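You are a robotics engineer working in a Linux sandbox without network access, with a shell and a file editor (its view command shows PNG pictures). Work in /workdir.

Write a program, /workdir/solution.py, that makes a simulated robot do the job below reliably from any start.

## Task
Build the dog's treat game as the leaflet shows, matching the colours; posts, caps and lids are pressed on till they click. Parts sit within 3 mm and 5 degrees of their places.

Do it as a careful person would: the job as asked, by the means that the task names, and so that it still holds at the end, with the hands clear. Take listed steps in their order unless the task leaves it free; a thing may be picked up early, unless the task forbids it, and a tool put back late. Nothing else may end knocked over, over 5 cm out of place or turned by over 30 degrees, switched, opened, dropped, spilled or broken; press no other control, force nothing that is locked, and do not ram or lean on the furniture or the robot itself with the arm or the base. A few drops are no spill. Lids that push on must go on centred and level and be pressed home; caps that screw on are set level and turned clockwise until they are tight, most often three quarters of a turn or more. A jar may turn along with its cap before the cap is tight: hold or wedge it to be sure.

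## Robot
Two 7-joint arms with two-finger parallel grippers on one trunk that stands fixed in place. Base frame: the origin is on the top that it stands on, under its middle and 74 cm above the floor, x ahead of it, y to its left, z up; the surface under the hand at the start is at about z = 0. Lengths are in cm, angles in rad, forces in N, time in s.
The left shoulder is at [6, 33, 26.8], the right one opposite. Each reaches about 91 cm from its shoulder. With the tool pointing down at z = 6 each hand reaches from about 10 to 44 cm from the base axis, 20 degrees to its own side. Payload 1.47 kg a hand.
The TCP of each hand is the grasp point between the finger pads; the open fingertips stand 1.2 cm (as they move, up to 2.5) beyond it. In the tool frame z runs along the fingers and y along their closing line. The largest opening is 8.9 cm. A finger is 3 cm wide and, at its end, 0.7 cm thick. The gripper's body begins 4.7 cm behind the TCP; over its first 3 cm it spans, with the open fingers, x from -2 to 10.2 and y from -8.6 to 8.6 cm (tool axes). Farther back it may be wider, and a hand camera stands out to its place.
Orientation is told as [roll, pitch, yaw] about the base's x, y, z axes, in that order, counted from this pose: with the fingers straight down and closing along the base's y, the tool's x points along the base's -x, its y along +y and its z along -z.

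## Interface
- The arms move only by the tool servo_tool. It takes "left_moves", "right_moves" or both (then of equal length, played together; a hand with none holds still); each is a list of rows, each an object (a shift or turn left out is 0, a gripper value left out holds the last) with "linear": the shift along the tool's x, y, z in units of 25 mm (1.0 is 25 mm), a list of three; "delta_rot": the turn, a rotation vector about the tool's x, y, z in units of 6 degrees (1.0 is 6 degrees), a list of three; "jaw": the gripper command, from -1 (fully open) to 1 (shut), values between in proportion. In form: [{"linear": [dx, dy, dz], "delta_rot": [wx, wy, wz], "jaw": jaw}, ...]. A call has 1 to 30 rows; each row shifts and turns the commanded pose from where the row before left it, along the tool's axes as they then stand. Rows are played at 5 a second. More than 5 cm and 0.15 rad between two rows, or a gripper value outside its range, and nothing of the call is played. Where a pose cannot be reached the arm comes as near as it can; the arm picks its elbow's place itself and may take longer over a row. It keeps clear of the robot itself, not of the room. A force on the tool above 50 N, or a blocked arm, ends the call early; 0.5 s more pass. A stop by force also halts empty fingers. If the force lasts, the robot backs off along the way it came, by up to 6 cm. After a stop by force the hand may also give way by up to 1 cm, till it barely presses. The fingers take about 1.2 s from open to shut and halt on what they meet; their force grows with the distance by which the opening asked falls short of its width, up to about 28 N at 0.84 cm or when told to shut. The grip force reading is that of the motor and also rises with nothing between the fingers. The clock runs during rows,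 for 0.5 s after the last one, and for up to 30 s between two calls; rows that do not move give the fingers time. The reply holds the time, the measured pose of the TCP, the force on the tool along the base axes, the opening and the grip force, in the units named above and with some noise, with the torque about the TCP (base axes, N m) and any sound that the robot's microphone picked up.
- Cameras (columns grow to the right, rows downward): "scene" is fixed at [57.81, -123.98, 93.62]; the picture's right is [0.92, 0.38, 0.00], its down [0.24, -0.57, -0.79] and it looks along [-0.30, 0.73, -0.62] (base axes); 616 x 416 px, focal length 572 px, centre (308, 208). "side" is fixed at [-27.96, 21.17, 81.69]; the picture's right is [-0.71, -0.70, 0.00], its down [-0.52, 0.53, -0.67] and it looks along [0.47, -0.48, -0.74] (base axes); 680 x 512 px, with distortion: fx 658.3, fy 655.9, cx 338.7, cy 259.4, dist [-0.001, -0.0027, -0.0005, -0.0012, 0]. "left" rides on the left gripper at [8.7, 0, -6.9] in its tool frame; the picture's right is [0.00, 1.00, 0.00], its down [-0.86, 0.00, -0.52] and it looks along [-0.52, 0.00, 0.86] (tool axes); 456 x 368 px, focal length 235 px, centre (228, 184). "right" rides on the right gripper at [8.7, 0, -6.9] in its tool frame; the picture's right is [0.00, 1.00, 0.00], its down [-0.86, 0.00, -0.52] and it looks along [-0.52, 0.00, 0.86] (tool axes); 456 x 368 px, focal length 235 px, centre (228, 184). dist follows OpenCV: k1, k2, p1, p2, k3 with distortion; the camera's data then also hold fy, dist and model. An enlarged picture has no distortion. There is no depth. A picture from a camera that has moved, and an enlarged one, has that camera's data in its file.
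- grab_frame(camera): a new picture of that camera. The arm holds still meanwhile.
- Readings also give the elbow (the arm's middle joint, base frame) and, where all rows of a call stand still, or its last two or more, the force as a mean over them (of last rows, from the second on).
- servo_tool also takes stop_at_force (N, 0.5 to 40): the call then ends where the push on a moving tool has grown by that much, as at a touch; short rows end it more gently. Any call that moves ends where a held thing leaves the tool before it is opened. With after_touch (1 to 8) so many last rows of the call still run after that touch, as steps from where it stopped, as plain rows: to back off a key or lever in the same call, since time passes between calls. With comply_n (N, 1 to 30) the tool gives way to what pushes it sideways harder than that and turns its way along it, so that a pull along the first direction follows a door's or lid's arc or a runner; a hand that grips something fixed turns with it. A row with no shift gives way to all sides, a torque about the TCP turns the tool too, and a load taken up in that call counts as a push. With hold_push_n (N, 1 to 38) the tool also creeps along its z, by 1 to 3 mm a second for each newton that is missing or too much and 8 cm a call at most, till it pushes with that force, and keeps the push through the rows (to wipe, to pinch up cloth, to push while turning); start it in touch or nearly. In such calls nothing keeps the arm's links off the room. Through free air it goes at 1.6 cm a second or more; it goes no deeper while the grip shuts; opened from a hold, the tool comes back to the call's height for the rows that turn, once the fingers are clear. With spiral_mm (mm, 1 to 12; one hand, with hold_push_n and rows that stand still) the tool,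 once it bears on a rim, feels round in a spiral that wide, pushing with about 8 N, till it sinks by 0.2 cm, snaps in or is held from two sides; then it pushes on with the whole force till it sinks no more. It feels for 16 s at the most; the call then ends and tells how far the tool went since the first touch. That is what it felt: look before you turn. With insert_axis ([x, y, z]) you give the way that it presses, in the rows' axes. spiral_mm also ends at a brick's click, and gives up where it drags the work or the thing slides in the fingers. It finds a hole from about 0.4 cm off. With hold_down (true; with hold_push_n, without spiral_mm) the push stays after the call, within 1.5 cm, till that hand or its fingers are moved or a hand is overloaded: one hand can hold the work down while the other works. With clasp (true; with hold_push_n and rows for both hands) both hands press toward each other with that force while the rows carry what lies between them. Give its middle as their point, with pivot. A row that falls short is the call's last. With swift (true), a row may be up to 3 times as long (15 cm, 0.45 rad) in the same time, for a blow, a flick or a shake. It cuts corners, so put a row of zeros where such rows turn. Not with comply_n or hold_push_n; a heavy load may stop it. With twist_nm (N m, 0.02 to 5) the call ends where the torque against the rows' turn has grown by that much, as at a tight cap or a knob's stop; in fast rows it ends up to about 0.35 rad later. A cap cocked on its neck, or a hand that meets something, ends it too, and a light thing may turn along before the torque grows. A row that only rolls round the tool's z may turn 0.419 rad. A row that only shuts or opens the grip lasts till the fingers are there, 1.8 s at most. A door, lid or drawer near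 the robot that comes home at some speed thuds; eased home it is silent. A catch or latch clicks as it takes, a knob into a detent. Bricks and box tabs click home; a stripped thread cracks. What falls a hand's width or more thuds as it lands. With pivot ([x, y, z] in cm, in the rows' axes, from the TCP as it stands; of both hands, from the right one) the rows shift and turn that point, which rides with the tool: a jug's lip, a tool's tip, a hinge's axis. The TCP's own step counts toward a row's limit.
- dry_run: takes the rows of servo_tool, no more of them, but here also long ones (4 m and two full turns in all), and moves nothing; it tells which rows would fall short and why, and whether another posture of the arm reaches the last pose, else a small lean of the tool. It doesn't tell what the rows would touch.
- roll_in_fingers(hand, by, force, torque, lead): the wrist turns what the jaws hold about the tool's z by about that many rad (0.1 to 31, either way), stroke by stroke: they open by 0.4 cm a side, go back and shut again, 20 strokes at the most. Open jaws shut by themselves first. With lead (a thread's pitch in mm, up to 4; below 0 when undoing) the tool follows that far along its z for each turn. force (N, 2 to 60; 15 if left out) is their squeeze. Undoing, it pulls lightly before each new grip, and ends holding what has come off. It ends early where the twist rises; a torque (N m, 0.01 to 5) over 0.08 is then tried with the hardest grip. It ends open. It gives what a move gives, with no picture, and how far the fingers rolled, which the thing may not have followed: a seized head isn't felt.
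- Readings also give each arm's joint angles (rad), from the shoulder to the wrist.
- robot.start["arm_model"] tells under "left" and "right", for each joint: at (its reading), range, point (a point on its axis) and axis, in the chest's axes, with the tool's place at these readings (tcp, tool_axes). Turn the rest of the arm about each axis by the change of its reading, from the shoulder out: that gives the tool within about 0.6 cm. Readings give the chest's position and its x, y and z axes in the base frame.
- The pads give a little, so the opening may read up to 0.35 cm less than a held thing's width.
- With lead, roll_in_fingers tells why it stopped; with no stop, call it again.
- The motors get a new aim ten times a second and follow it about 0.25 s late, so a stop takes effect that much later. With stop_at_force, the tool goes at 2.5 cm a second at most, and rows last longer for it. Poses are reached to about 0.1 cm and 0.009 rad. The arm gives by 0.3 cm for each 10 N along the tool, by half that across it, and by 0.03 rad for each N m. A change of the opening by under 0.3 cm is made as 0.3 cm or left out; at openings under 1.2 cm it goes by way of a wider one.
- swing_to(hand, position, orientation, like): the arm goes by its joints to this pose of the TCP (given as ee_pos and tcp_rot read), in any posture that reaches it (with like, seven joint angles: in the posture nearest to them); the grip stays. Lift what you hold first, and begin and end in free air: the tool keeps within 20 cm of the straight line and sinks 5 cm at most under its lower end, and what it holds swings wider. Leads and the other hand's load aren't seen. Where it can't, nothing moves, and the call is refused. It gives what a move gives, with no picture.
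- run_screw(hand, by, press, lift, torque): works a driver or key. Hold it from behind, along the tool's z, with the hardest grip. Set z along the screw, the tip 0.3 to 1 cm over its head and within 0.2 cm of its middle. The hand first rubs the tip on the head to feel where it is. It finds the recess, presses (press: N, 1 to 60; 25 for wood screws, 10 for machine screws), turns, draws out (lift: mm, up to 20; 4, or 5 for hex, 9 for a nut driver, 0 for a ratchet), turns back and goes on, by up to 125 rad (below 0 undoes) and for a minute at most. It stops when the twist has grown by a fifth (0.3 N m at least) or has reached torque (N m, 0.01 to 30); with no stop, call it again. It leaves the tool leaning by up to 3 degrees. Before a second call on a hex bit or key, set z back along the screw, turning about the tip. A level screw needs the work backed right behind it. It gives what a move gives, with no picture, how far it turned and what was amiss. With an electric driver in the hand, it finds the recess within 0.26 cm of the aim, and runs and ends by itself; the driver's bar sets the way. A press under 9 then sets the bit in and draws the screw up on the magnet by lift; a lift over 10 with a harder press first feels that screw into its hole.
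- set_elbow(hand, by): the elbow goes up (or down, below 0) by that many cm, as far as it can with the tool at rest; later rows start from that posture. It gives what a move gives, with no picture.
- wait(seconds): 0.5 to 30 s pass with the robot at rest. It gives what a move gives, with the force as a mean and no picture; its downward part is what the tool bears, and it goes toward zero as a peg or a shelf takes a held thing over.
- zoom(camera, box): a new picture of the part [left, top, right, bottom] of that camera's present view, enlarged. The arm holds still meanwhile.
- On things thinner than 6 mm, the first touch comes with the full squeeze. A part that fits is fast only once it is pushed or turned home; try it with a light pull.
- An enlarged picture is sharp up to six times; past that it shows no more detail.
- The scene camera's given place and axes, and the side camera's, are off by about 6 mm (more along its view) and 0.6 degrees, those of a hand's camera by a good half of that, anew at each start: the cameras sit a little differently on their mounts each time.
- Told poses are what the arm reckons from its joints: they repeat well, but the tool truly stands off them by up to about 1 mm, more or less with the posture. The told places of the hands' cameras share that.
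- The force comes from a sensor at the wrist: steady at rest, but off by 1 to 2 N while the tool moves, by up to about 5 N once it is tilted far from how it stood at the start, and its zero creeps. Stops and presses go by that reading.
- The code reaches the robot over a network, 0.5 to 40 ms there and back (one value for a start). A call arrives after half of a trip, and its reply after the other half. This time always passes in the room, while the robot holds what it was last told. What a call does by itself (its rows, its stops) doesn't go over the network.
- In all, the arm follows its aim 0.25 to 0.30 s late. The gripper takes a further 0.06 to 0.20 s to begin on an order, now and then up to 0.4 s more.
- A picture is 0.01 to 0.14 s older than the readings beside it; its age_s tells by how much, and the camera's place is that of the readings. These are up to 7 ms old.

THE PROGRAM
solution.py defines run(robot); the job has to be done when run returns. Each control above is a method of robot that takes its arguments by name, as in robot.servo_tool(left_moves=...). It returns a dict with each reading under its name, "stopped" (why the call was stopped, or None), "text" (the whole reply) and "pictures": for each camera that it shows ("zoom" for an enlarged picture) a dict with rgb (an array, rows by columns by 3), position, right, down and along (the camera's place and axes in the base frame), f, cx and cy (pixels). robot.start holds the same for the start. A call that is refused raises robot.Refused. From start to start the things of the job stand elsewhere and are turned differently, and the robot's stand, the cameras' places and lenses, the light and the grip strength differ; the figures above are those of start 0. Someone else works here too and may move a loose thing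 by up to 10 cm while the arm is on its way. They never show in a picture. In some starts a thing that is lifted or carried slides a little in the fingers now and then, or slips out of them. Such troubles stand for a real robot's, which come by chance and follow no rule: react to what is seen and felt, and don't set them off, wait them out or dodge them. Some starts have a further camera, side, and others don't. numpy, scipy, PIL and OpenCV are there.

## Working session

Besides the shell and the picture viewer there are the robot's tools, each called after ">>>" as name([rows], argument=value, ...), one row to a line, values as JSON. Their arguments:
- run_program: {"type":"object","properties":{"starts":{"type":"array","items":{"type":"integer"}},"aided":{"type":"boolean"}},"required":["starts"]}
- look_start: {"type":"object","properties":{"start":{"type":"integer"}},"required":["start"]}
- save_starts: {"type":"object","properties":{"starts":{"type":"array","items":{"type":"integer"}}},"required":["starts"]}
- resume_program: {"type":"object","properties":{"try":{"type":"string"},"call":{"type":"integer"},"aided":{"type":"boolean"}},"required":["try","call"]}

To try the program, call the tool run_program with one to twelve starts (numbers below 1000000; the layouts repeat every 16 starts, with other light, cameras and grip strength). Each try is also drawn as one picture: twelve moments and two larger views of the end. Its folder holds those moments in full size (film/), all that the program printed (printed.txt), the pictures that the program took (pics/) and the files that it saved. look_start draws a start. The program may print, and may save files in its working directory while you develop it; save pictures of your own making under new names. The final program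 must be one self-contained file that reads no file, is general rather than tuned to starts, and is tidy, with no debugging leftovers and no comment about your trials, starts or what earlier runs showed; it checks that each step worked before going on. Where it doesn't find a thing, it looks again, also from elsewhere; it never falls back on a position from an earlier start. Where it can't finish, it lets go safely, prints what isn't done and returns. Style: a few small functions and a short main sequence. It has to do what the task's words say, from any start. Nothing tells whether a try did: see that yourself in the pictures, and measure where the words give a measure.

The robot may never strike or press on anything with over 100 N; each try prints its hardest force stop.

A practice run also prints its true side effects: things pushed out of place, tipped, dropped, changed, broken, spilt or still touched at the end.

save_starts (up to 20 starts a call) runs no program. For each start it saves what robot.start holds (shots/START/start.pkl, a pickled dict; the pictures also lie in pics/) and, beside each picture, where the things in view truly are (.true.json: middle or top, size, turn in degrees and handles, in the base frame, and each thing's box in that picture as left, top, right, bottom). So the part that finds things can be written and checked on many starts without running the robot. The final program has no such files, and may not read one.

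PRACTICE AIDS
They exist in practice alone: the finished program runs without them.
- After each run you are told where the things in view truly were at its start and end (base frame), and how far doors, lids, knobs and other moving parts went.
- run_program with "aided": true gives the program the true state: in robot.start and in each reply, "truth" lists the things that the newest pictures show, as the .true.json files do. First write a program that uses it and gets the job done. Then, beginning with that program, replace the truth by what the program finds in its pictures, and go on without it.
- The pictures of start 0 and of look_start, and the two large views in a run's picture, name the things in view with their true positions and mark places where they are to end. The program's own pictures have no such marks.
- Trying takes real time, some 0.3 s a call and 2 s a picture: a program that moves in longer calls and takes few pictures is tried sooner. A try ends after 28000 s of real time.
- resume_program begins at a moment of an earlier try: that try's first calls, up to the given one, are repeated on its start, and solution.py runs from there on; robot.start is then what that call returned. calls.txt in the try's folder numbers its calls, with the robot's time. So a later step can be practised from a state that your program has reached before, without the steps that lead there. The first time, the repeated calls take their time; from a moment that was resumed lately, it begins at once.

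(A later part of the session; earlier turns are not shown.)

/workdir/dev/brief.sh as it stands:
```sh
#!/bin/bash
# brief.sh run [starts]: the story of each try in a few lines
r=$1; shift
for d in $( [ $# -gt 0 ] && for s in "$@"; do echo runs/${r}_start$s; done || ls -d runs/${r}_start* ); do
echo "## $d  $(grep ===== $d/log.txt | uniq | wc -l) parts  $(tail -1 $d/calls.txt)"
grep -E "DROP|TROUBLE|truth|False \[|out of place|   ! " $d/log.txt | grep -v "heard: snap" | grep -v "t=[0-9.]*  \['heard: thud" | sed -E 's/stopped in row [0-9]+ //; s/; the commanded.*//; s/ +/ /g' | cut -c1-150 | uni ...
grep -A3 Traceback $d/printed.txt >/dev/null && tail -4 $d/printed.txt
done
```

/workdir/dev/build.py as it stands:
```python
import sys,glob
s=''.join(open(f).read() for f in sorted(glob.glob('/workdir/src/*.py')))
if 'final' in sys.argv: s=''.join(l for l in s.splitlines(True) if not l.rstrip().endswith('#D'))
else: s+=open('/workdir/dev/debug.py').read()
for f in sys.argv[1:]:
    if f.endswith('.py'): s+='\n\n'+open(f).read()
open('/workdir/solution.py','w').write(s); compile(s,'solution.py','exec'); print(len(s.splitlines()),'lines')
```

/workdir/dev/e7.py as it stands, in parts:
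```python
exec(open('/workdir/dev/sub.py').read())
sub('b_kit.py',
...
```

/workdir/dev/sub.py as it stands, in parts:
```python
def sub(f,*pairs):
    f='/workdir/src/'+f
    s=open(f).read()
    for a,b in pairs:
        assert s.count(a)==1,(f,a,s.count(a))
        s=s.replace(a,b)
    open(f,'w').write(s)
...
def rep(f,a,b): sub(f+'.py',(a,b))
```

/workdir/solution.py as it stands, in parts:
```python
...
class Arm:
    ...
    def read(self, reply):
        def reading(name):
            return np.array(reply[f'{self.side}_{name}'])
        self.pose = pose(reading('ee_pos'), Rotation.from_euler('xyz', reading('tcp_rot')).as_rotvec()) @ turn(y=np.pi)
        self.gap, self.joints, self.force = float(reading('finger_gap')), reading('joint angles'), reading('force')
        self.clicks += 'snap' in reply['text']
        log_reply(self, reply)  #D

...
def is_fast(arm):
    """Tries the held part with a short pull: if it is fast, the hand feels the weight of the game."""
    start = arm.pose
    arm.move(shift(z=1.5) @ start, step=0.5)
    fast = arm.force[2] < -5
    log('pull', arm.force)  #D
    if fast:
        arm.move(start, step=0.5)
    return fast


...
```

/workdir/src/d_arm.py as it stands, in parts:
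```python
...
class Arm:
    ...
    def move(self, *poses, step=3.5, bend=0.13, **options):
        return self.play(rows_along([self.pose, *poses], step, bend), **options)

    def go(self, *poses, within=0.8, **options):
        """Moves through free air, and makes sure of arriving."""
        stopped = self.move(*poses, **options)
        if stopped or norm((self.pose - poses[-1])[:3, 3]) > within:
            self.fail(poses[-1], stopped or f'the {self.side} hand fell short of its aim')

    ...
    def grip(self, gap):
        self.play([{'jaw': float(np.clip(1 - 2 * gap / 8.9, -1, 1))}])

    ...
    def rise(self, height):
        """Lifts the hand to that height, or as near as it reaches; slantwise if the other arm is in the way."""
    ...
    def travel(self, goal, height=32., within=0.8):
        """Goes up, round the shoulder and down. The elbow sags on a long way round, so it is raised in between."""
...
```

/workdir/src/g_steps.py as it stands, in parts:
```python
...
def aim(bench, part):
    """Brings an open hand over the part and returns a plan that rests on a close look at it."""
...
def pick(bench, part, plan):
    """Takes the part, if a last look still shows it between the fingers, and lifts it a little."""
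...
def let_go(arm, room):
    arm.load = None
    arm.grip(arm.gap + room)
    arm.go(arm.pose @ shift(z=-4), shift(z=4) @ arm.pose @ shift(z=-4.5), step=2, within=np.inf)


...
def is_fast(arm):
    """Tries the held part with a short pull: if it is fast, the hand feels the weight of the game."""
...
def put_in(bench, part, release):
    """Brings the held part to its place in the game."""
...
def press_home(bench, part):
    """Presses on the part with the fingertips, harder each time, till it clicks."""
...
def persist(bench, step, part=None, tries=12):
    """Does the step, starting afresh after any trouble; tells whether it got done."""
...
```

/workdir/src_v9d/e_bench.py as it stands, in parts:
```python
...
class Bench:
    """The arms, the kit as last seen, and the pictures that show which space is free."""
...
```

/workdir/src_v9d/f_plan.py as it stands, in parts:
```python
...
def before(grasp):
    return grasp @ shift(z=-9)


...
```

>>> run_program(starts=[207,179], aided=true)

```text
start 207: the program ran to its end; ended at 996 s after 747 calls; force stops 0; side effects: none; picture: runs/082_start207/film.png
truly, at the start (base frame, cm): treat game board middle [29.7, -25.7, 1.4], turned -78.0 degrees; green cup middle [32.1, -47.4, 2.3], turned 110.0 degrees; green cup middle [31.2, -55.3, 2.3], turned 81.0 degrees; green cup middle [32.8, -65.3, 2.3], turned 114.0 degrees; treat tube middle [20.0, -50.1, 5.0], turned -108.0 degrees; treat tube middle [8.4, -62.7, 5.0], turned -126.0 degrees; red post middle [18.8, 14.9, 6.0], turned -56.0 degrees; red post cap middle [16.2, 4.5, 1.0], turned -98.0 degrees; yellow post middle [14.0, -8.1, 6.0], turned -114.0 degrees; yellow post cap middle [27.0, 7.1, 1.0], turned -86.0 degrees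; blue post middle [22.3, -5.2, 6.0], turned -111.0 degrees; blue post cap middle [26.6, 0.8, 1.0], turned -86.0 degrees; orange lid middle [43.2, -2.0, 0.8], turned 79.0 degrees; orange lid middle [33.2, 11.1, 0.8], turned 91.0 degrees; leaflet middle [54.2, -29.4, 13.3], turned -95.0 degrees
truly, at the end (base frame, cm): treat game board middle [29.7, -25.6, 1.4], turned -78.0 degrees; green cup middle [27.5, -36.0, 4.2], turned 5.0 degrees; green cup middle [23.5, -17.1, 4.2], turned -87.0 degrees; green cup middle [25.4, -26.5, 4.2], turned 155.0 degrees; treat tube middle [32.7, -20.2, 9.1], turned 102.0 degrees; treat tube middle [34.7, -29.4, 9.1], turned -78.0 degrees; red post middle [31.7, -15.4, 6.9], turned -78.0 degrees; red post cap middle [31.7, -15.4, 12.7], turned -78.0 degrees; yellow post middle [33.7, -24.8, 6.9], turned 102.0 degrees; yellow post cap middle [33.7, -24.8, 12.7], turned -78.0 degrees; blue post middle [35.6, -34.2, 6.9], turned 102.0 degrees; blue post cap middle [35.6, -34.2, 12.7], turned 102.0 degrees; orange lid middle [34.7, -29.4, 13.8], turned -48.0 degrees; orange lid middle [32.7, -20.2, 13.8], turned 149.0 degrees
green cup: it slipped out of the fingers
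The game is built.

start 179: the program ran to its end; ended at 1089 s after 788 calls; force stops 0; side effects: none; picture: runs/082_start179/film.png
truly, at the start (base frame, cm): treat game board middle [45.2, -0.8, 1.4], turned -178.0 degrees; green cup middle [22.8, -10.5, 2.3], turned 19.0 degrees; green cup middle [20.9, -0.6, 2.3], turned 19.0 degrees; green cup middle [5.1, 9.0, 2.3], turned -20.0 degrees; treat tube middle [22.2, 13.1, 5.0], turned 158.0 degrees; treat tube middle [12.1, 20.8, 5.0], turned 178.0 degrees; red post middle [69.6, 23.4, 6.0], turned -176.0 degrees; red post cap middle [71.7, 12.4, 1.0], turned -146.0 degrees; yellow post middle [79.2, 10.2, 6.0], turned 150.0 degrees; yellow post cap middle [79.0, 3.6, 1.0], turned 159.0 degrees; blue post middle [61.4, 17.6, 6.0], turned 154.0 degrees; blue post cap middle [65.3, 5.8, 1.0], turned 179.0 degrees; orange lid middle [69.0, -0.8, 0.8], turned -6.0 degrees; orange lid middle [79.7, -6.1, 0.8], turned -12.0 degrees; leaflet middle [55.3, -25.9, 13.3], turned -167.0 degrees
truly, at the end (base frame, cm): treat game board middle [45.3, -0.8, 1.4], turned -178.0 degrees; green cup middle [35.7, 3.2, 4.2], turned 146.0 degrees; green cup middle [54.8, 4.0, 4.2], turned 150.0 degrees; green cup middle [45.2, 3.7, 4.2], turned -22.0 degrees; treat tube middle [50.3, -4.6, 9.1], turned -178.0 degrees; treat tube middle [40.8, -5.0, 9.1], turned -178.0 degrees; red post middle [55.1, -4.4, 6.9], turned -178.0 degrees; red post cap middle [55.1, -4.4, 12.7], turned -178.0 degrees; yellow post middle [45.5, -4.8, 6.9], turned -178.0 degrees; yellow post cap middle [45.5, -4.8, 12.7], turned -178.0 degrees; blue post middle [35.9, -5.1, 6.9], turned -178.0 degrees; blue post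 cap middle [35.9, -5.1, 12.7], turned -178.0 degrees; orange lid middle [40.8, -5.0, 13.8], turned 39.0 degrees; orange lid middle [50.3, -4.6, 13.8], turned 82.0 degrees
tube: it slipped out of the fingers
red cap: it slipped out of the fingers
The game is built.
```

```bash
cd /workdir; bash dev/brief.sh 082; grep -h "^pull" runs/082_*/log.txt; for s in 207 179; do grep -h "^lowered\|=====" runs/082_start$s/log.txt | awk '/=====/{printf "%s ",$NF} /lowered/{print}' | sed -E 's/lowered \[[^]]*\] //' | cut -c1-60 | grep -v "^post\|^tube\|^cup"; done
```

```text
## runs/082_start179  9 parts  786 1089.4 s servo_tool
 ! t=385.9 (left hand): the held thing left the tool
TROUBLE 1 t=385.9 tube it slipped out of the fingers
 truth treat tube [-2.64 0.15 -0.21] 90 100
 truth treat tube [ 0.03 0.03 -0.12] 90 91
 ! t=544.9 (left hand): the held thing left the tool
TROUBLE 2 t=544.9 red cap it slipped out of the fingers
 truth red post cap [ 0.04 -0.02 -0.02] 0 1
out of place
## runs/082_start207  9 parts  747 996.1 s servo_tool
 ! t=772.4 (right hand): the held thing left the tool
TROUBLE 1 t=772.4 green cup it slipped out of the fingers
 truth green cup [-0.08 -0.01 0.1 ] 47 48
out of place
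cap [ -0.2    0.39 -11.08] [ 0.29  0.09 -0.12]
cap [  0.18  -0.93 -11.52] [-0.19  0.12 -0.26]
cap [  0.04  -0.92 -11.13] [-0.2  -0.26 -0.16]
lid [ 0.62  0.82 -8.69] [-0.13  0.13  0.  ]
lid [-0.6   1.76 -9.3 ] [0.23 0.24 0.06]
cap cap [  0.37  -0.74 -10.69] [-0.43 -0.49  0.02]
cap [ -0.85   0.4  -11.35] [-0.03  0.11 -0.1 ]
cap [ -0.19  -0.89 -10.72] [-0.08 -0.35  0.02]
lid lid [-1.01  1.17 -8.4 ] [ 0.28  0.12 -0.21]
[-1.43  0.05 -8.89] [ 0.12  0.34 -0.28]
```

View /workdir/runs/082_start207/film.png

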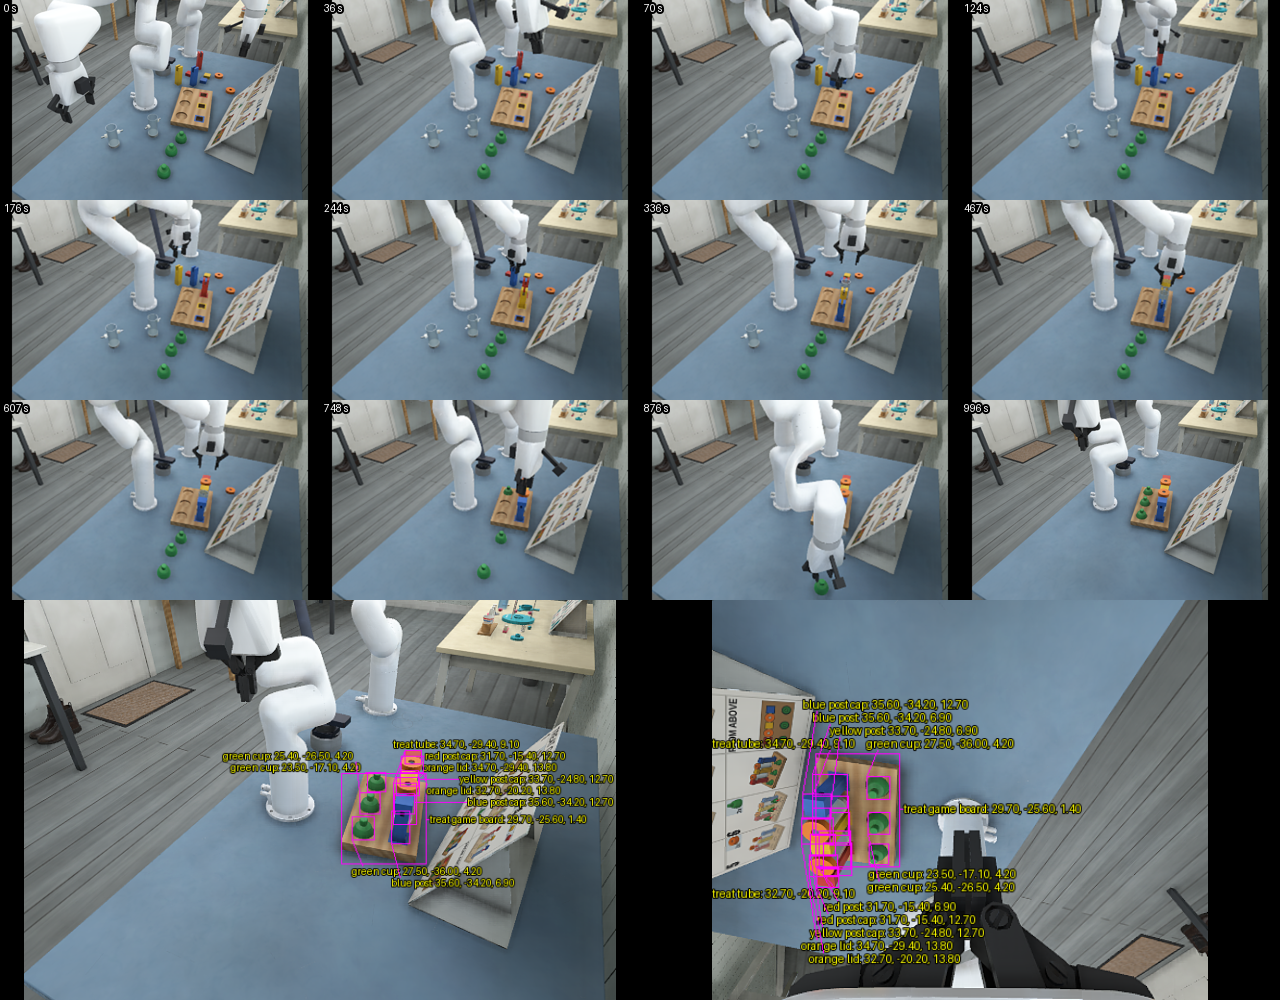

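```bash
cd /workdir; cat > dev/x_pull.py <<'E'
def run(robot):
    bench = Bench(robot)
    persist(bench, survey, tries=3)
    part = bench.parts[0]
    plan = aim(bench, part); pick(bench, part, plan); arm = bench.arm
    put_in(bench, part, plan.release)
    at = part.pose @ inv(arm.held)
    def test(what):
        arm.grip(5); arm.travel(before(at), 25); arm.go(at, step=0.5); arm.grip(0)
        print(what, 'clicked', part.clicked, 'fast', is_fast(arm), arm.force)
        arm.move(at, step=0.3, stop_at_force=4); let_go(arm, 1.2)
    test('before pressing')
    press_home(bench, part)
    test('after pressing')
    arm.rise(30)
E
python3 dev/build.py dev/x_pull.py
```

```text
1603 lines
```

>>> run_program(starts=[207,179], aided=true)

```text
start 207: the program ran to its end; ended at 198 s after 132 calls; force stops 0; side effects: none; picture: runs/083_start207/film.png
truly, at the start (base frame, cm): treat game board middle [29.7, -25.7, 1.4], turned -78.0 degrees; green cup middle [32.1, -47.4, 2.3], turned 110.0 degrees; green cup middle [31.2, -55.3, 2.3], turned 81.0 degrees; green cup middle [32.8, -65.3, 2.3], turned 114.0 degrees; treat tube middle [20.0, -50.1, 5.0], turned -108.0 degrees; treat tube middle [8.4, -62.7, 5.0], turned -126.0 degrees; red post middle [18.8, 14.9, 6.0], turned -56.0 degrees; red post cap middle [16.2, 4.5, 1.0], turned -98.0 degrees; yellow post middle [14.0, -8.1, 6.0], turned -114.0 degrees; yellow post cap middle [27.0, 7.1, 1.0], turned -86.0 degrees; blue post middle [22.3, -5.2, 6.0], turned -111.0 degrees; blue post cap middle [26.6, 0.8, 1.0], turned -86.0 degrees; orange lid middle [43.2, -2.0, 0.8], turned 79.0 degrees; orange lid middle [33.2, 11.1, 0.8], turned 91.0 degrees; leaflet middle [54.2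, -29.4, 13.3], turned -95.0 degrees
truly, at the end (base frame, cm): treat game board middle [29.9, -25.7, 1.4], turned -78.0 degrees; green cup middle [32.1, -47.4, 2.3], turned 110.0 degrees; green cup middle [31.2, -55.3, 2.3], turned 81.0 degrees; green cup middle [32.8, -65.3, 2.3], turned 114.0 degrees; treat tube middle [20.0, -50.1, 5.0], turned -108.0 degrees; treat tube middle [8.4, -62.7, 5.0], turned -126.0 degrees; red post middle [31.8, -15.5, 6.9], turned -78.0 degrees; red post cap middle [16.2, 4.5, 1.0], turned -98.0 degrees; yellow post middle [14.0, -8.1, 6.0], turned -114.0 degrees; yellow post cap middle [27.0, 7.1, 1.0], turned -86.0 degrees; blue post middle [22.3, -5.2, 6.0], turned -111.0 degrees; blue post cap middle [26.6, 0.8, 1.0], turned -86.0 degrees; orange lid middle [43.2, -2.0, 0.8], turned 79.0 degrees; orange lid middle [33.2, 11.1, 0.8], turned 91.0 degrees; leaflet middle [54.2, -29.4, 13.3], turned -95.0 degrees
before pressing clicked False fast False [ 0.2 -0.1 -0.2]
after pressing clicked True fast True [ 0.5  0.6 -5.8]

start 179: the program ran to its end; ended at 228 s after 143 calls; force stops 0; side effects: none; picture: runs/083_start179/film.png
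truly, at the start (base frame, cm): treat game board middle [45.2, -0.8, 1.4], turned -178.0 degrees; green cup middle [22.8, -10.5, 2.3], turned 19.0 degrees; green cup middle [20.9, -0.6, 2.3], turned 19.0 degrees; green cup middle [5.1, 9.0, 2.3], turned -20.0 degrees; treat tube middle [22.2, 13.1, 5.0], turned 158.0 degrees; treat tube middle [12.1, 20.8, 5.0], turned 178.0 degrees; red post middle [69.6, 23.4, 6.0], turned -176.0 degrees; red post cap middle [71.7, 12.4, 1.0], turned -146.0 degrees; yellow post middle [79.2, 10.2, 6.0], turned 150.0 degrees; yellow post cap middle [79.0, 3.6, 1.0], turned 159.0 degrees; blue post middle [61.4, 17.6, 6.0], turned 154.0 degrees; blue post cap middle [65.3, 5.8, 1.0], turned 179.0 degrees; orange lid middle [69.0, -0.8, 0.8], turned -6.0 degrees; orange lid middle [79.7, -6.1, 0.8], turned -12.0 degrees; leaflet middle [55.3, -25.9, 13.3], turned -167.0 degrees
truly, at the end (base frame, cm): treat game board middle [45.3, -0.8, 1.4], turned -178.0 degrees; green cup middle [22.8, -10.5, 2.3], turned 19.0 degrees; green cup middle [20.9, -0.6, 2.3], turned 19.0 degrees; green cup middle [5.1, 9.0, 2.3], turned -20.0 degrees; treat tube middle [22.2, 13.1, 5.0], turned 158.0 degrees; treat tube middle [12.1, 20.8, 5.0], turned 178.0 degrees; red post middle [55.0, -4.4, 6.9], turned -178.0 degrees; red post cap middle [71.7, 12.4, 1.0], turned -146.0 degrees; yellow post middle [79.2, 10.2, 6.0], turned 150.0 degrees; yellow post cap middle [79.0, 3.6, 1.0], turned 159.0 degrees; blue post middle [61.4, 17.6, 6.0], turned 154.0 degrees; blue post cap middle [65.3, 5.8, 1.0], turned 179.0 degrees; orange lid middle [69.0, -0.8, 0.8], turned -6.0 degrees; orange lid middle [79.7, -6.1, 0.8], turned -12.0 degrees; leaflet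 middle [55.3, -25.9, 13.3], turned -167.0 degrees
before pressing clicked False fast False [ 0.1  0.  -0.9]
after pressing clicked True fast True [ 2.6 -0.7 -2.6]
```

```bash
cd /workdir; python3 - <<'E'
exec(open('/workdir/dev/sub.py').read())
rep('g_steps',"fast = arm.force[2] < -5","fast = arm.force[2] < -4")
E
python3 dev/build.py final; awk 'length>120' solution.py; grep -n "#D\|log(\|log_\|truth\|open(\|\.total" solution.py; cp solution.py dev/final_v9.py; rm -rf src_v9e; cp -r src src_v9e; md5sum solution.py
python3 - <<'E'
import ast,re,collections
s=open('/workdir/solution.py').read(); t=ast.parse(s)
names=collections.Counter(re.findall(r'[A-Za-z_]\w*',s))
defs=[n.name for n in ast.walk(t) if isinstance(n,(ast.FunctionDef,ast.ClassDef))]+[x.id for n in t.body if isinstance(n,ast.Assign) for tg in n.targets for x in ast.walk(tg) if isinstance(x,ast.Name)]
defs+=[a.asname or a.name for n in t.body if isinstance(n,(ast.Import,ast.ImportFrom)) for a in n.names]
print('unused',[d for d in defs if names[d]<2])
import builtins
known=set(defs)|set(dir(builtins))
for f in ast.walk(t):
    if isinstance(f,ast.FunctionDef):
        st={n.id for n in ast.walk(f) if isinstance(n,ast.Name) and isinstance(n.ctx,ast.Store)}; ld={n.id for n in ast.walk(f) if isinstance(n,ast.Name) and isinstance(n.ctx,ast.Load)}
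        if st-ld-{'_'}: print('unused local',f.name,st-ld)
alls={n.id for n in ast.walk(t) if isinstance(n,ast.Name) and isinstance(n.ctx,ast.Store)}|{n.arg for n in ast.walk(t) if isinstance(n,ast.arg)}|{n.name for n in ast.walk(t) if isinstance(n,ast.ExceptHandler)}
print('undefined',{n.id for n in ast.walk(t) if isinstance(n,ast.Name)}-known-alls)
print('longest',sorted([(f.end_lineno-f.lineno,f.name) for f in ast.walk(t) if isinstance(f,ast.FunctionDef)])[-5:])
E
cat src/c_vision.py | grep -v '#D$'
```

```text
1522 lines
295:# Typical values of log(red / green) and log(blue / green).
310:    logs = np.log(cv2.GaussianBlur(np.float32(rgb), (0, 0), 0.7) + 6)
351:        self.maps['pale'] = np.log(self.rgb.min(2) + 10) / 0.3
569:            hollow, *beside = np.log(sample(view.rgb, view.project(moved(T, points))).max(2) + 10)
685fc950a1fc4d0aaa93f07c675dfb21  solution.py
unused ['run', '__str__']
undefined set()
longest [(23, 'grasps'), (24, 'insert'), (24, 'outline'), (31, 'search'), (37, 'fit')]


# ---------------------------------------------------------------- seeing

# Typical values of log(red / green) and log(blue / green).
COLOURS = {
    'grey': [(0, 0), (-0.07, 0.04), (0.04, -0.08), (-0.06, 0.2)],
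    'table': [(-0.16, 0.09), (-0.24, 0.17)],
    'wood': [(0.14, -0.24), (0.21, -0.38), (0.28, -0.5)],
    'red': [(0.55, 0.02), (0.95, -0.1)],
    'orange': [(0.38, -0.33), (0.46, -0.62), (0.56, -0.95)],
    'yellow': [(0.11, -0.6), (0.16, -1.05)],
    'green': [(-0.45, -0.28), (-0.8, -0.52), (-0.3, -0.6)],
    'blue': [(-0.29, 0.38), (-0.58, 0.54)],
}
TABLE_HUE = np.array([-0.2, 0.12])


def hues_of(rgb):
    logs = np.log(cv2.GaussianBlur(np.float32(rgb), (0, 0), 0.7) + 6)
    return logs[..., ::2] - logs[..., 1:2]


def commonest_hue(rgb):
    """Of the hues that the table could have under a colour cast, the one that the picture shows most."""
    counts = np.histogramdd((hues_of(rgb) - TABLE_HUE).reshape(-1, 2), 61, [(-0.305, 0.305)] * 2)[0]
    peak = np.unravel_index(cv2.GaussianBlur(counts, (0, 0), 2).argmax(), counts.shape)
    return TABLE_HUE + (np.array(peak) - 30) / 100


def colour_maps(rgb, table_hue):
    """For each colour, 1 where it shows. The table, which has about that hue, tells the camera's colour cast."""
    hues = hues_of(rgb)
    table = norm(hues - table_hue, axis=2) < 0.13
    a, b = np.moveaxis(hues + TABLE_HUE - (np.median(hues[table], 0) if table.mean() > 0.2 else table_hue), 2, 0)
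    nearest = np.argmin([np.min([np.hypot(a - p, b - q) for p, q in typical], 0) for typical in COLOURS.values()], 0)
    return {name: np.float32(nearest == i) for i, name in enumerate(COLOURS)}


def camera_pose(picture):
    axes = np.array([picture['right'], picture['down'], picture['along']]).T
    return pose(picture['position'], Rotation.from_matrix(axes).as_rotvec())


def sample(image, uv):
    uv = np.float32(uv)
    flat = uv.reshape(-1, uv.shape[-2], 2)
    values = [cv2.remap(image, flat[i:i + 30000], None, cv2.INTER_LINEAR) for i in range(0, len(flat), 30000)]
    return np.concatenate(values).reshape(uv.shape[:-1] + image.shape[2:])


class View:
    """A picture with its camera, and each pixel's colour by name."""

    def __init__(self, picture, arm=None):
        self.arm, self.told = arm, camera_pose(picture)
        self.f, self.centre = picture['f'], np.array([picture['cx'], picture['cy']]) - 0.5
        self.rgb = cv2.GaussianBlur(np.float32(picture['rgb']), (0, 0), 0.7)
        self.size = np.array(self.rgb.shape[1::-1])
        self.maps = colour_maps(picture['rgb'], np.median(arm.table_hues, 0) if arm else TABLE_HUE)
        self.maps['pale'] = np.log(self.rgb.min(2) + 10) / 0.3
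        fingers = [moved(arm.pose, box(*ranges)) for ranges in finger_boxes(arm.gap + 0.2)] if arm else []
        self.fingers = [faces_of(corners) for corners in fingers]
        self.clear = np.ones(self.size[::-1], np.float32)   # 0 where the fingers hide the scene
        for corners in fingers and [*fingers, np.vstack(fingers[2::3])]:
            cv2.fillConvexPoly(self.clear, self.polygon(corners), 0)

    def camera(self):
        return self.told @ self.arm.mount_error if self.arm else self.told

    def project(self, points):
        q = moved(inv(self.camera()), points)
        return q[..., :2] / np.maximum(q[..., 2:], 0.5) * self.f + self.centre

    def shows(self, uv, margin=3):
        return ((uv > margin) & (uv < self.size - 1 - margin)).all(-1)

    def sees(self, points):
        """The share of these points that is in the picture, and not behind the fingers or the robot's body."""
        hidden = np.any([hides(faces, self.told[:3, 3], points) for faces in BODY], 0)
        return np.mean(sample(self.clear, self.project(points)) * ~hidden)

    def scale(self, point):
        """Pixels for each cm at that point."""
        return self.f / norm(point - self.told[:3, 3])

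    def polygon(self, points):
        return cv2.convexHull(np.int32(np.clip(self.project(points), -3e4, 3e4).round()))

    def paint(self, things):
        """For each pixel the number of the colour that these things should give it."""
        image, eye = np.zeros(self.size[::-1], np.uint8), self.told[:3, 3]
        for thing in sorted(things, key=lambda thing: (thing.name != 'board', -norm(thing.centre() - eye))):
            for piece in thing.pieces if thing.name != 'tube' else []:
                number = 0 if piece.hole else list(COLOURS).index(piece.colour)
                cv2.fillConvexPoly(image, self.polygon(moved(thing.pose, piece.corners)), number)
        return image

    def outline(self, thing, others):
        """Yields each piece's colour, the points of its outline that should show, and their outward normals."""
        painted = self.paint([thing, *others])
        near = [other.hull() for other in others if norm(other.centre() - thing.centre()) < 30]
        if thing.name == 'tube' and thing.upright():
            near.append(TUBE_MOUTH @ inv(thing.pose))
        for piece in [piece for piece in thing.pieces if (abs(thing.pose[2, 2]) > 0.7) in piece.shows]:
            uv = self.project(moved(thing.pose, piece.corners))
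            order = cv2.convexHull(np.float32(uv), returnPoints=False)[:, 0]
            uv, corners = uv[order], piece.corners[np.r_[order, order[0]]]
            length = np.r_[0, np.cumsum(norm(np.diff(corners, axis=0), axis=1))]
            along = np.arange(0.1, length[-1], max(0.2, length[-1] / 150))
            points = np.column_stack([np.interp(along, length, c) for c in corners.T])
            way = (np.roll(uv, -1, 0) - uv)[np.searchsorted(length, along) - 1]
            normals = way[:, ::-1] * (1, -1) / (norm(way, axis=1)[:, None] + 1e-9) * (-1 if piece.hole else 1)
            placed = moved(thing.pose, points)
            uv = self.project(placed)
            keep = self.shows(uv, 5)
            for faces in self.fingers + BODY + near:
                keep &= ~hides(faces, self.camera()[:3, 3], placed)
            if piece.colour != 'pale':
                beside = np.int32((uv + 3 * normals)[keep].round())
                keep[keep] = painted[beside[:, 1], beside[:, 0]] != list(COLOURS).index(piece.colour)
            if keep.any():
                yield piece.colour, points[keep], normals[keep]

    def edges(self, uv, normals, colour, reach):
        """Where that colour ends along each normal, within reach pixels, and whether it does."""
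        steps = np.arange(-reach - 3, reach + 3.1, 0.5)
        rays = uv[:, None] + normals[:, None] * steps[:, None]
        values = sample(self.maps[colour], rays)
        drop = np.clip(values[:, :-6] - values[:, 6:], 0, None)
        best = np.argmax(np.minimum(drop, 1) * (1 - 0.5 * (steps[3:-3] / (reach + 2)) ** 2) + 0.01 * drop, 1)
        found = drop[np.arange(len(uv)), best] > (0.2 if colour == 'pale' else 0.45)
        rgb = sample(self.rgb, rays)
        contrast, at = norm(rgb[:, 2:] - rgb[:, :-2], axis=2) ** 3, steps[3:-3][best]
        for _ in range(2):
            weights = contrast * (abs(steps[1:-1] - at[:, None]) <= 1.6) + 1e-9
            at = weights @ steps[1:-1] / weights.sum(1)
        return uv + normals * at[:, None], found & self.shows(uv + normals * at[:, None])

    def evidence(self, colour, known, around):
        """For each pixel: 1 where it speaks for a further thing of that colour, -1 where against."""
        maps = self.maps
        if colour == 'pale':
            scale, pale = self.scale(around), maps['pale']
            usual = cv2.medianBlur(np.uint8(pale * 12), min(int(12 * scale), 250) | 1) / np.float32(12)
            white = np.uint8(pale > np.median(pale[self.clear > 0]) + 1.2)
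            _, labels, stats, _ = cv2.connectedComponentsWithStats(white)
            large = cv2.dilate(white * (stats[labels, cv2.CC_STAT_AREA] > 90 * scale ** 2), np.ones((5, 5)))
            paler = (pale - usual) * (maps['table'] + maps['grey']) * (1 - large)
            return np.clip(cv2.dilate(paler, np.ones((3, 3))) * 2 - 0.5, -0.5, 1) * self.clear
        votes = 1.2 * maps[colour] - 0.2 - 0.8 * (maps['table'] + (colour != 'wood') * maps['wood'])
        taken = np.uint8(self.paint(known) == list(COLOURS).index(colour))
        return votes * (cv2.dilate(taken, np.ones((5, 5))) == 0) * self.clear


# How far a thing may be off its expected pose: shifts along x, y and z, and turns about them.
ON_TABLE = (1, 1, 0.05, 0.003, 0.003, 0.3)
ROUGHLY = (1, 1, 0.3, 0.05, 0.05, 0.3)
ANYHOW = (1.5, 1.5, 1.5, 0.3, 0.3, 0.3)
SEATED = (0.1, 0.1, 0.1, 0.015, 0.015, 0.03)
IN_HAND = (0.5, 0.1, 0.3, 0.01, 0.1, 0.015)
ROLLS_IN_HAND = (0.5, 0.1, 0.3, 0.015, 0.1, 0.15)


def at_rest(part):
    """The spread for a loose part; it is wider if the part leans on something."""
    return ROUGHLY if part.pose is not None and norm(part.lean()) > 0.1 else ON_TABLE


def fit(thing, views, others, spread, reach=0.6, axes=np.eye(4), riders=(), camera_spread=()):
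    """Moves the thing till its outline lies on the edges seen; returns the share of it that does.

    The riders move along and count as a part of it. With camera_spread the error in the mounting
    of the views' camera is found too.
    """
    frame, spread = pose(thing.centre(), turn_of(axes)), np.r_[spread, camera_spread]
    start, x, share = inv(frame) @ thing.pose, np.zeros(len(spread)), 0.

    def misses(x):
        thing.pose = frame @ pose(x[:3], x[3:6]) @ start
        if camera_spread:
            views[0].arm.mount_error = pose(x[6:9], x[9:])
        return np.concatenate([((view.project(moved(member.pose, points)) - edges) * normals).sum(1)
                               for view, member, points, normals, edges in seen]) / scales

    def residuals(x):
        miss, soft = misses(x), np.maximum(reach / 5, 0.4 / scales)
        tamed = np.sign(miss) * soft * np.sqrt(np.log1p((miss / soft) ** 2))
        return np.r_[tamed / np.maximum(0.015, 0.3 / scales) * np.sqrt(30 / len(miss)), x / spread]

    for reach in (reach, reach / 2, 0.2, 0.1):
        seen, scales, wanted = [], [], 0
        for view, member in product(views, (thing, *riders)):
            scale = view.scale(member.centre())
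            rest = [other for other in (thing, *others) if other is not member]
            for colour, points, normals in view.outline(member, rest):
                uv = view.project(moved(member.pose, points))
                edges, found = view.edges(uv, normals, colour, max(2, round(reach * scale)))
                seen.append((view, member, points[found], normals[found], edges[found]))
                scales += [scale] * found.sum()
                wanted += len(points)
        if len(scales) < 12:
            return 0.
        scales = np.array(scales)
        x = least_squares(residuals, x, x_scale=spread, max_nfev=25, ftol=1e-4).x
        share = np.sum(abs(misses(x)) < np.maximum(0.06, 1.2 / scales)) / wanted
    return share


def probes(thing, rest):
    """Groups of points on the thing: the colour that should show, the points, and how to sum them up."""
    if thing.name == 'tube':
        wall = lathe((2.07, 10), n=14) if abs(rest[2, 2]) > 0.7 else box((-1.4, 0, 1.4), [0], (2, 4, 6, 8, 9.4))
        pins = box((-3.8, -2.9, -2.4, 2.4, 2.9, 3.8), [0], [6.5])
        return [('pale', points, np.mean) for points in (wall, lathe((1.5, 0.5), n=8), pins)]
    groups = []
    for piece in thing.pieces:
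        middle = piece.corners.mean(0)
        corners = piece.corners[::max(1, len(piece.corners) // 12)] - middle
        if piece.colour == thing.colour:
            points = np.vstack([middle + corners * size for size in (0.85, 0.55, 0.2)])
            groups += [(piece.colour, points, np.mean)] * (3 if thing.name == 'board' else 1)
        elif not piece.hole:
            groups.append((piece.colour, middle + lathe((1.2, 0), (1.9, 0), (2.6, 0), n=8), np.max))
    return groups


def search(thing, views, others, around, radius, rest=np.eye(4), heights=(0,), least=0.2):
    """Yields the likeliest poses of the thing lying like rest at one of these heights, best first."""
    groups = probes(thing, rest)
    votes = [{colour: view.evidence(colour, others, around) for colour in {group[0] for group in groups}}
             for view in views]
    line = np.arange(-radius, radius, 1.2 if thing.name == 'board' else 0.5)
    places = box(line + around[0], line + around[1], heights)
    for other in others:
        places = places[outside(other.hull(), places + (0, 0, 1)).max(1) > 0.8]

    def scores(places, T, groups):
        total, weight = 0., 0.6
        for view, vote in zip(views, votes):
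            for colour, points, sum_up in groups:
                uv = view.project(places[:, None] + moved(T, points))
                total += sum_up(sample(vote[colour], uv), 1) / len(groups)
                weight += sample(view.clear, uv).mean(1) / len(groups)
        return total / weight

    colour, points, _ = groups[0]
    if thing.name != 'tube' or abs(rest[2, 2]) < 0.7:
        points = points.mean(0) + (points - points.mean(0))[::2] * 0.4
    places = places[np.argsort(-scores(places, rest, [(colour, points, np.mean)]))[:500 * min(4, len(heights))]]
    symmetry = thing.kind.symmetry if abs(rest[2, 2]) > 0.7 else 1
    turns = [turn(z=yaw) @ rest for yaw in np.arange(0, 2 * np.pi / symmetry, np.pi / 18)] if symmetry else [rest]
    table = np.array([scores(places, T, groups) for T in turns])
    least = max(least, 0.7 * table.max())
    for _ in range(3):
        i, j = np.unravel_index(np.argmax(table), table.shape)
        if table[i, j] > least:
            yield pose(places[j]) @ turns[i]
        table[:, norm(places - places[j], axis=1) < 5] = 0


def fit_best(thing, starts, views, *arguments, **options):
    """Fits the thing from each of these poses and keeps the best, or the first if that is nearly as good."""
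    results = [(0., 0., thing.pose)]
    for i, thing.pose in enumerate(starts):
        share = fit(thing, views, *arguments, **options) * (thing.lowest() > -1)
        share *= min(1, max(view.sees(moved(thing.pose, thing.corners)) for view in views) / 0.6)
        results.append((share * (1 if i else 1.1), share, thing.pose))
    _, share, thing.pose = max(results, key=lambda result: result[0])
    return share


def orient(part, views):
    """Of the poses with the same outline, gives the part the one whose slot or hollow is seen where it should be."""
    def score(T):
        total = 0.
        for view, (normal, *points) in product(views, marks(part.name)):
            ray = view.told[:3, 3] - moved(T, points[0][0])
            hollow, *beside = np.log(sample(view.rgb, view.project(moved(T, points))).max(2) + 10)
            total += (max(0, T[:3, :3] @ normal @ ray / norm(ray) - 0.1) * view.sees(moved(T, np.vstack(points)))
                      * (min(np.median(abs((hollow - beside).sum(0))), 0.3) - 0.08))
        return total

    flip = shift(z=part.height) @ turn(x=np.pi)
    poses = [part.pose @ T for T in (np.eye(4), turn(z=np.pi / 2), flip, flip @ turn(z=np.pi / 2))]
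    part.pose = max(poses[:4 if part.name == 'post' else 3], key=lambda T: score(T) + 0.007 * (T is poses[0]))
```

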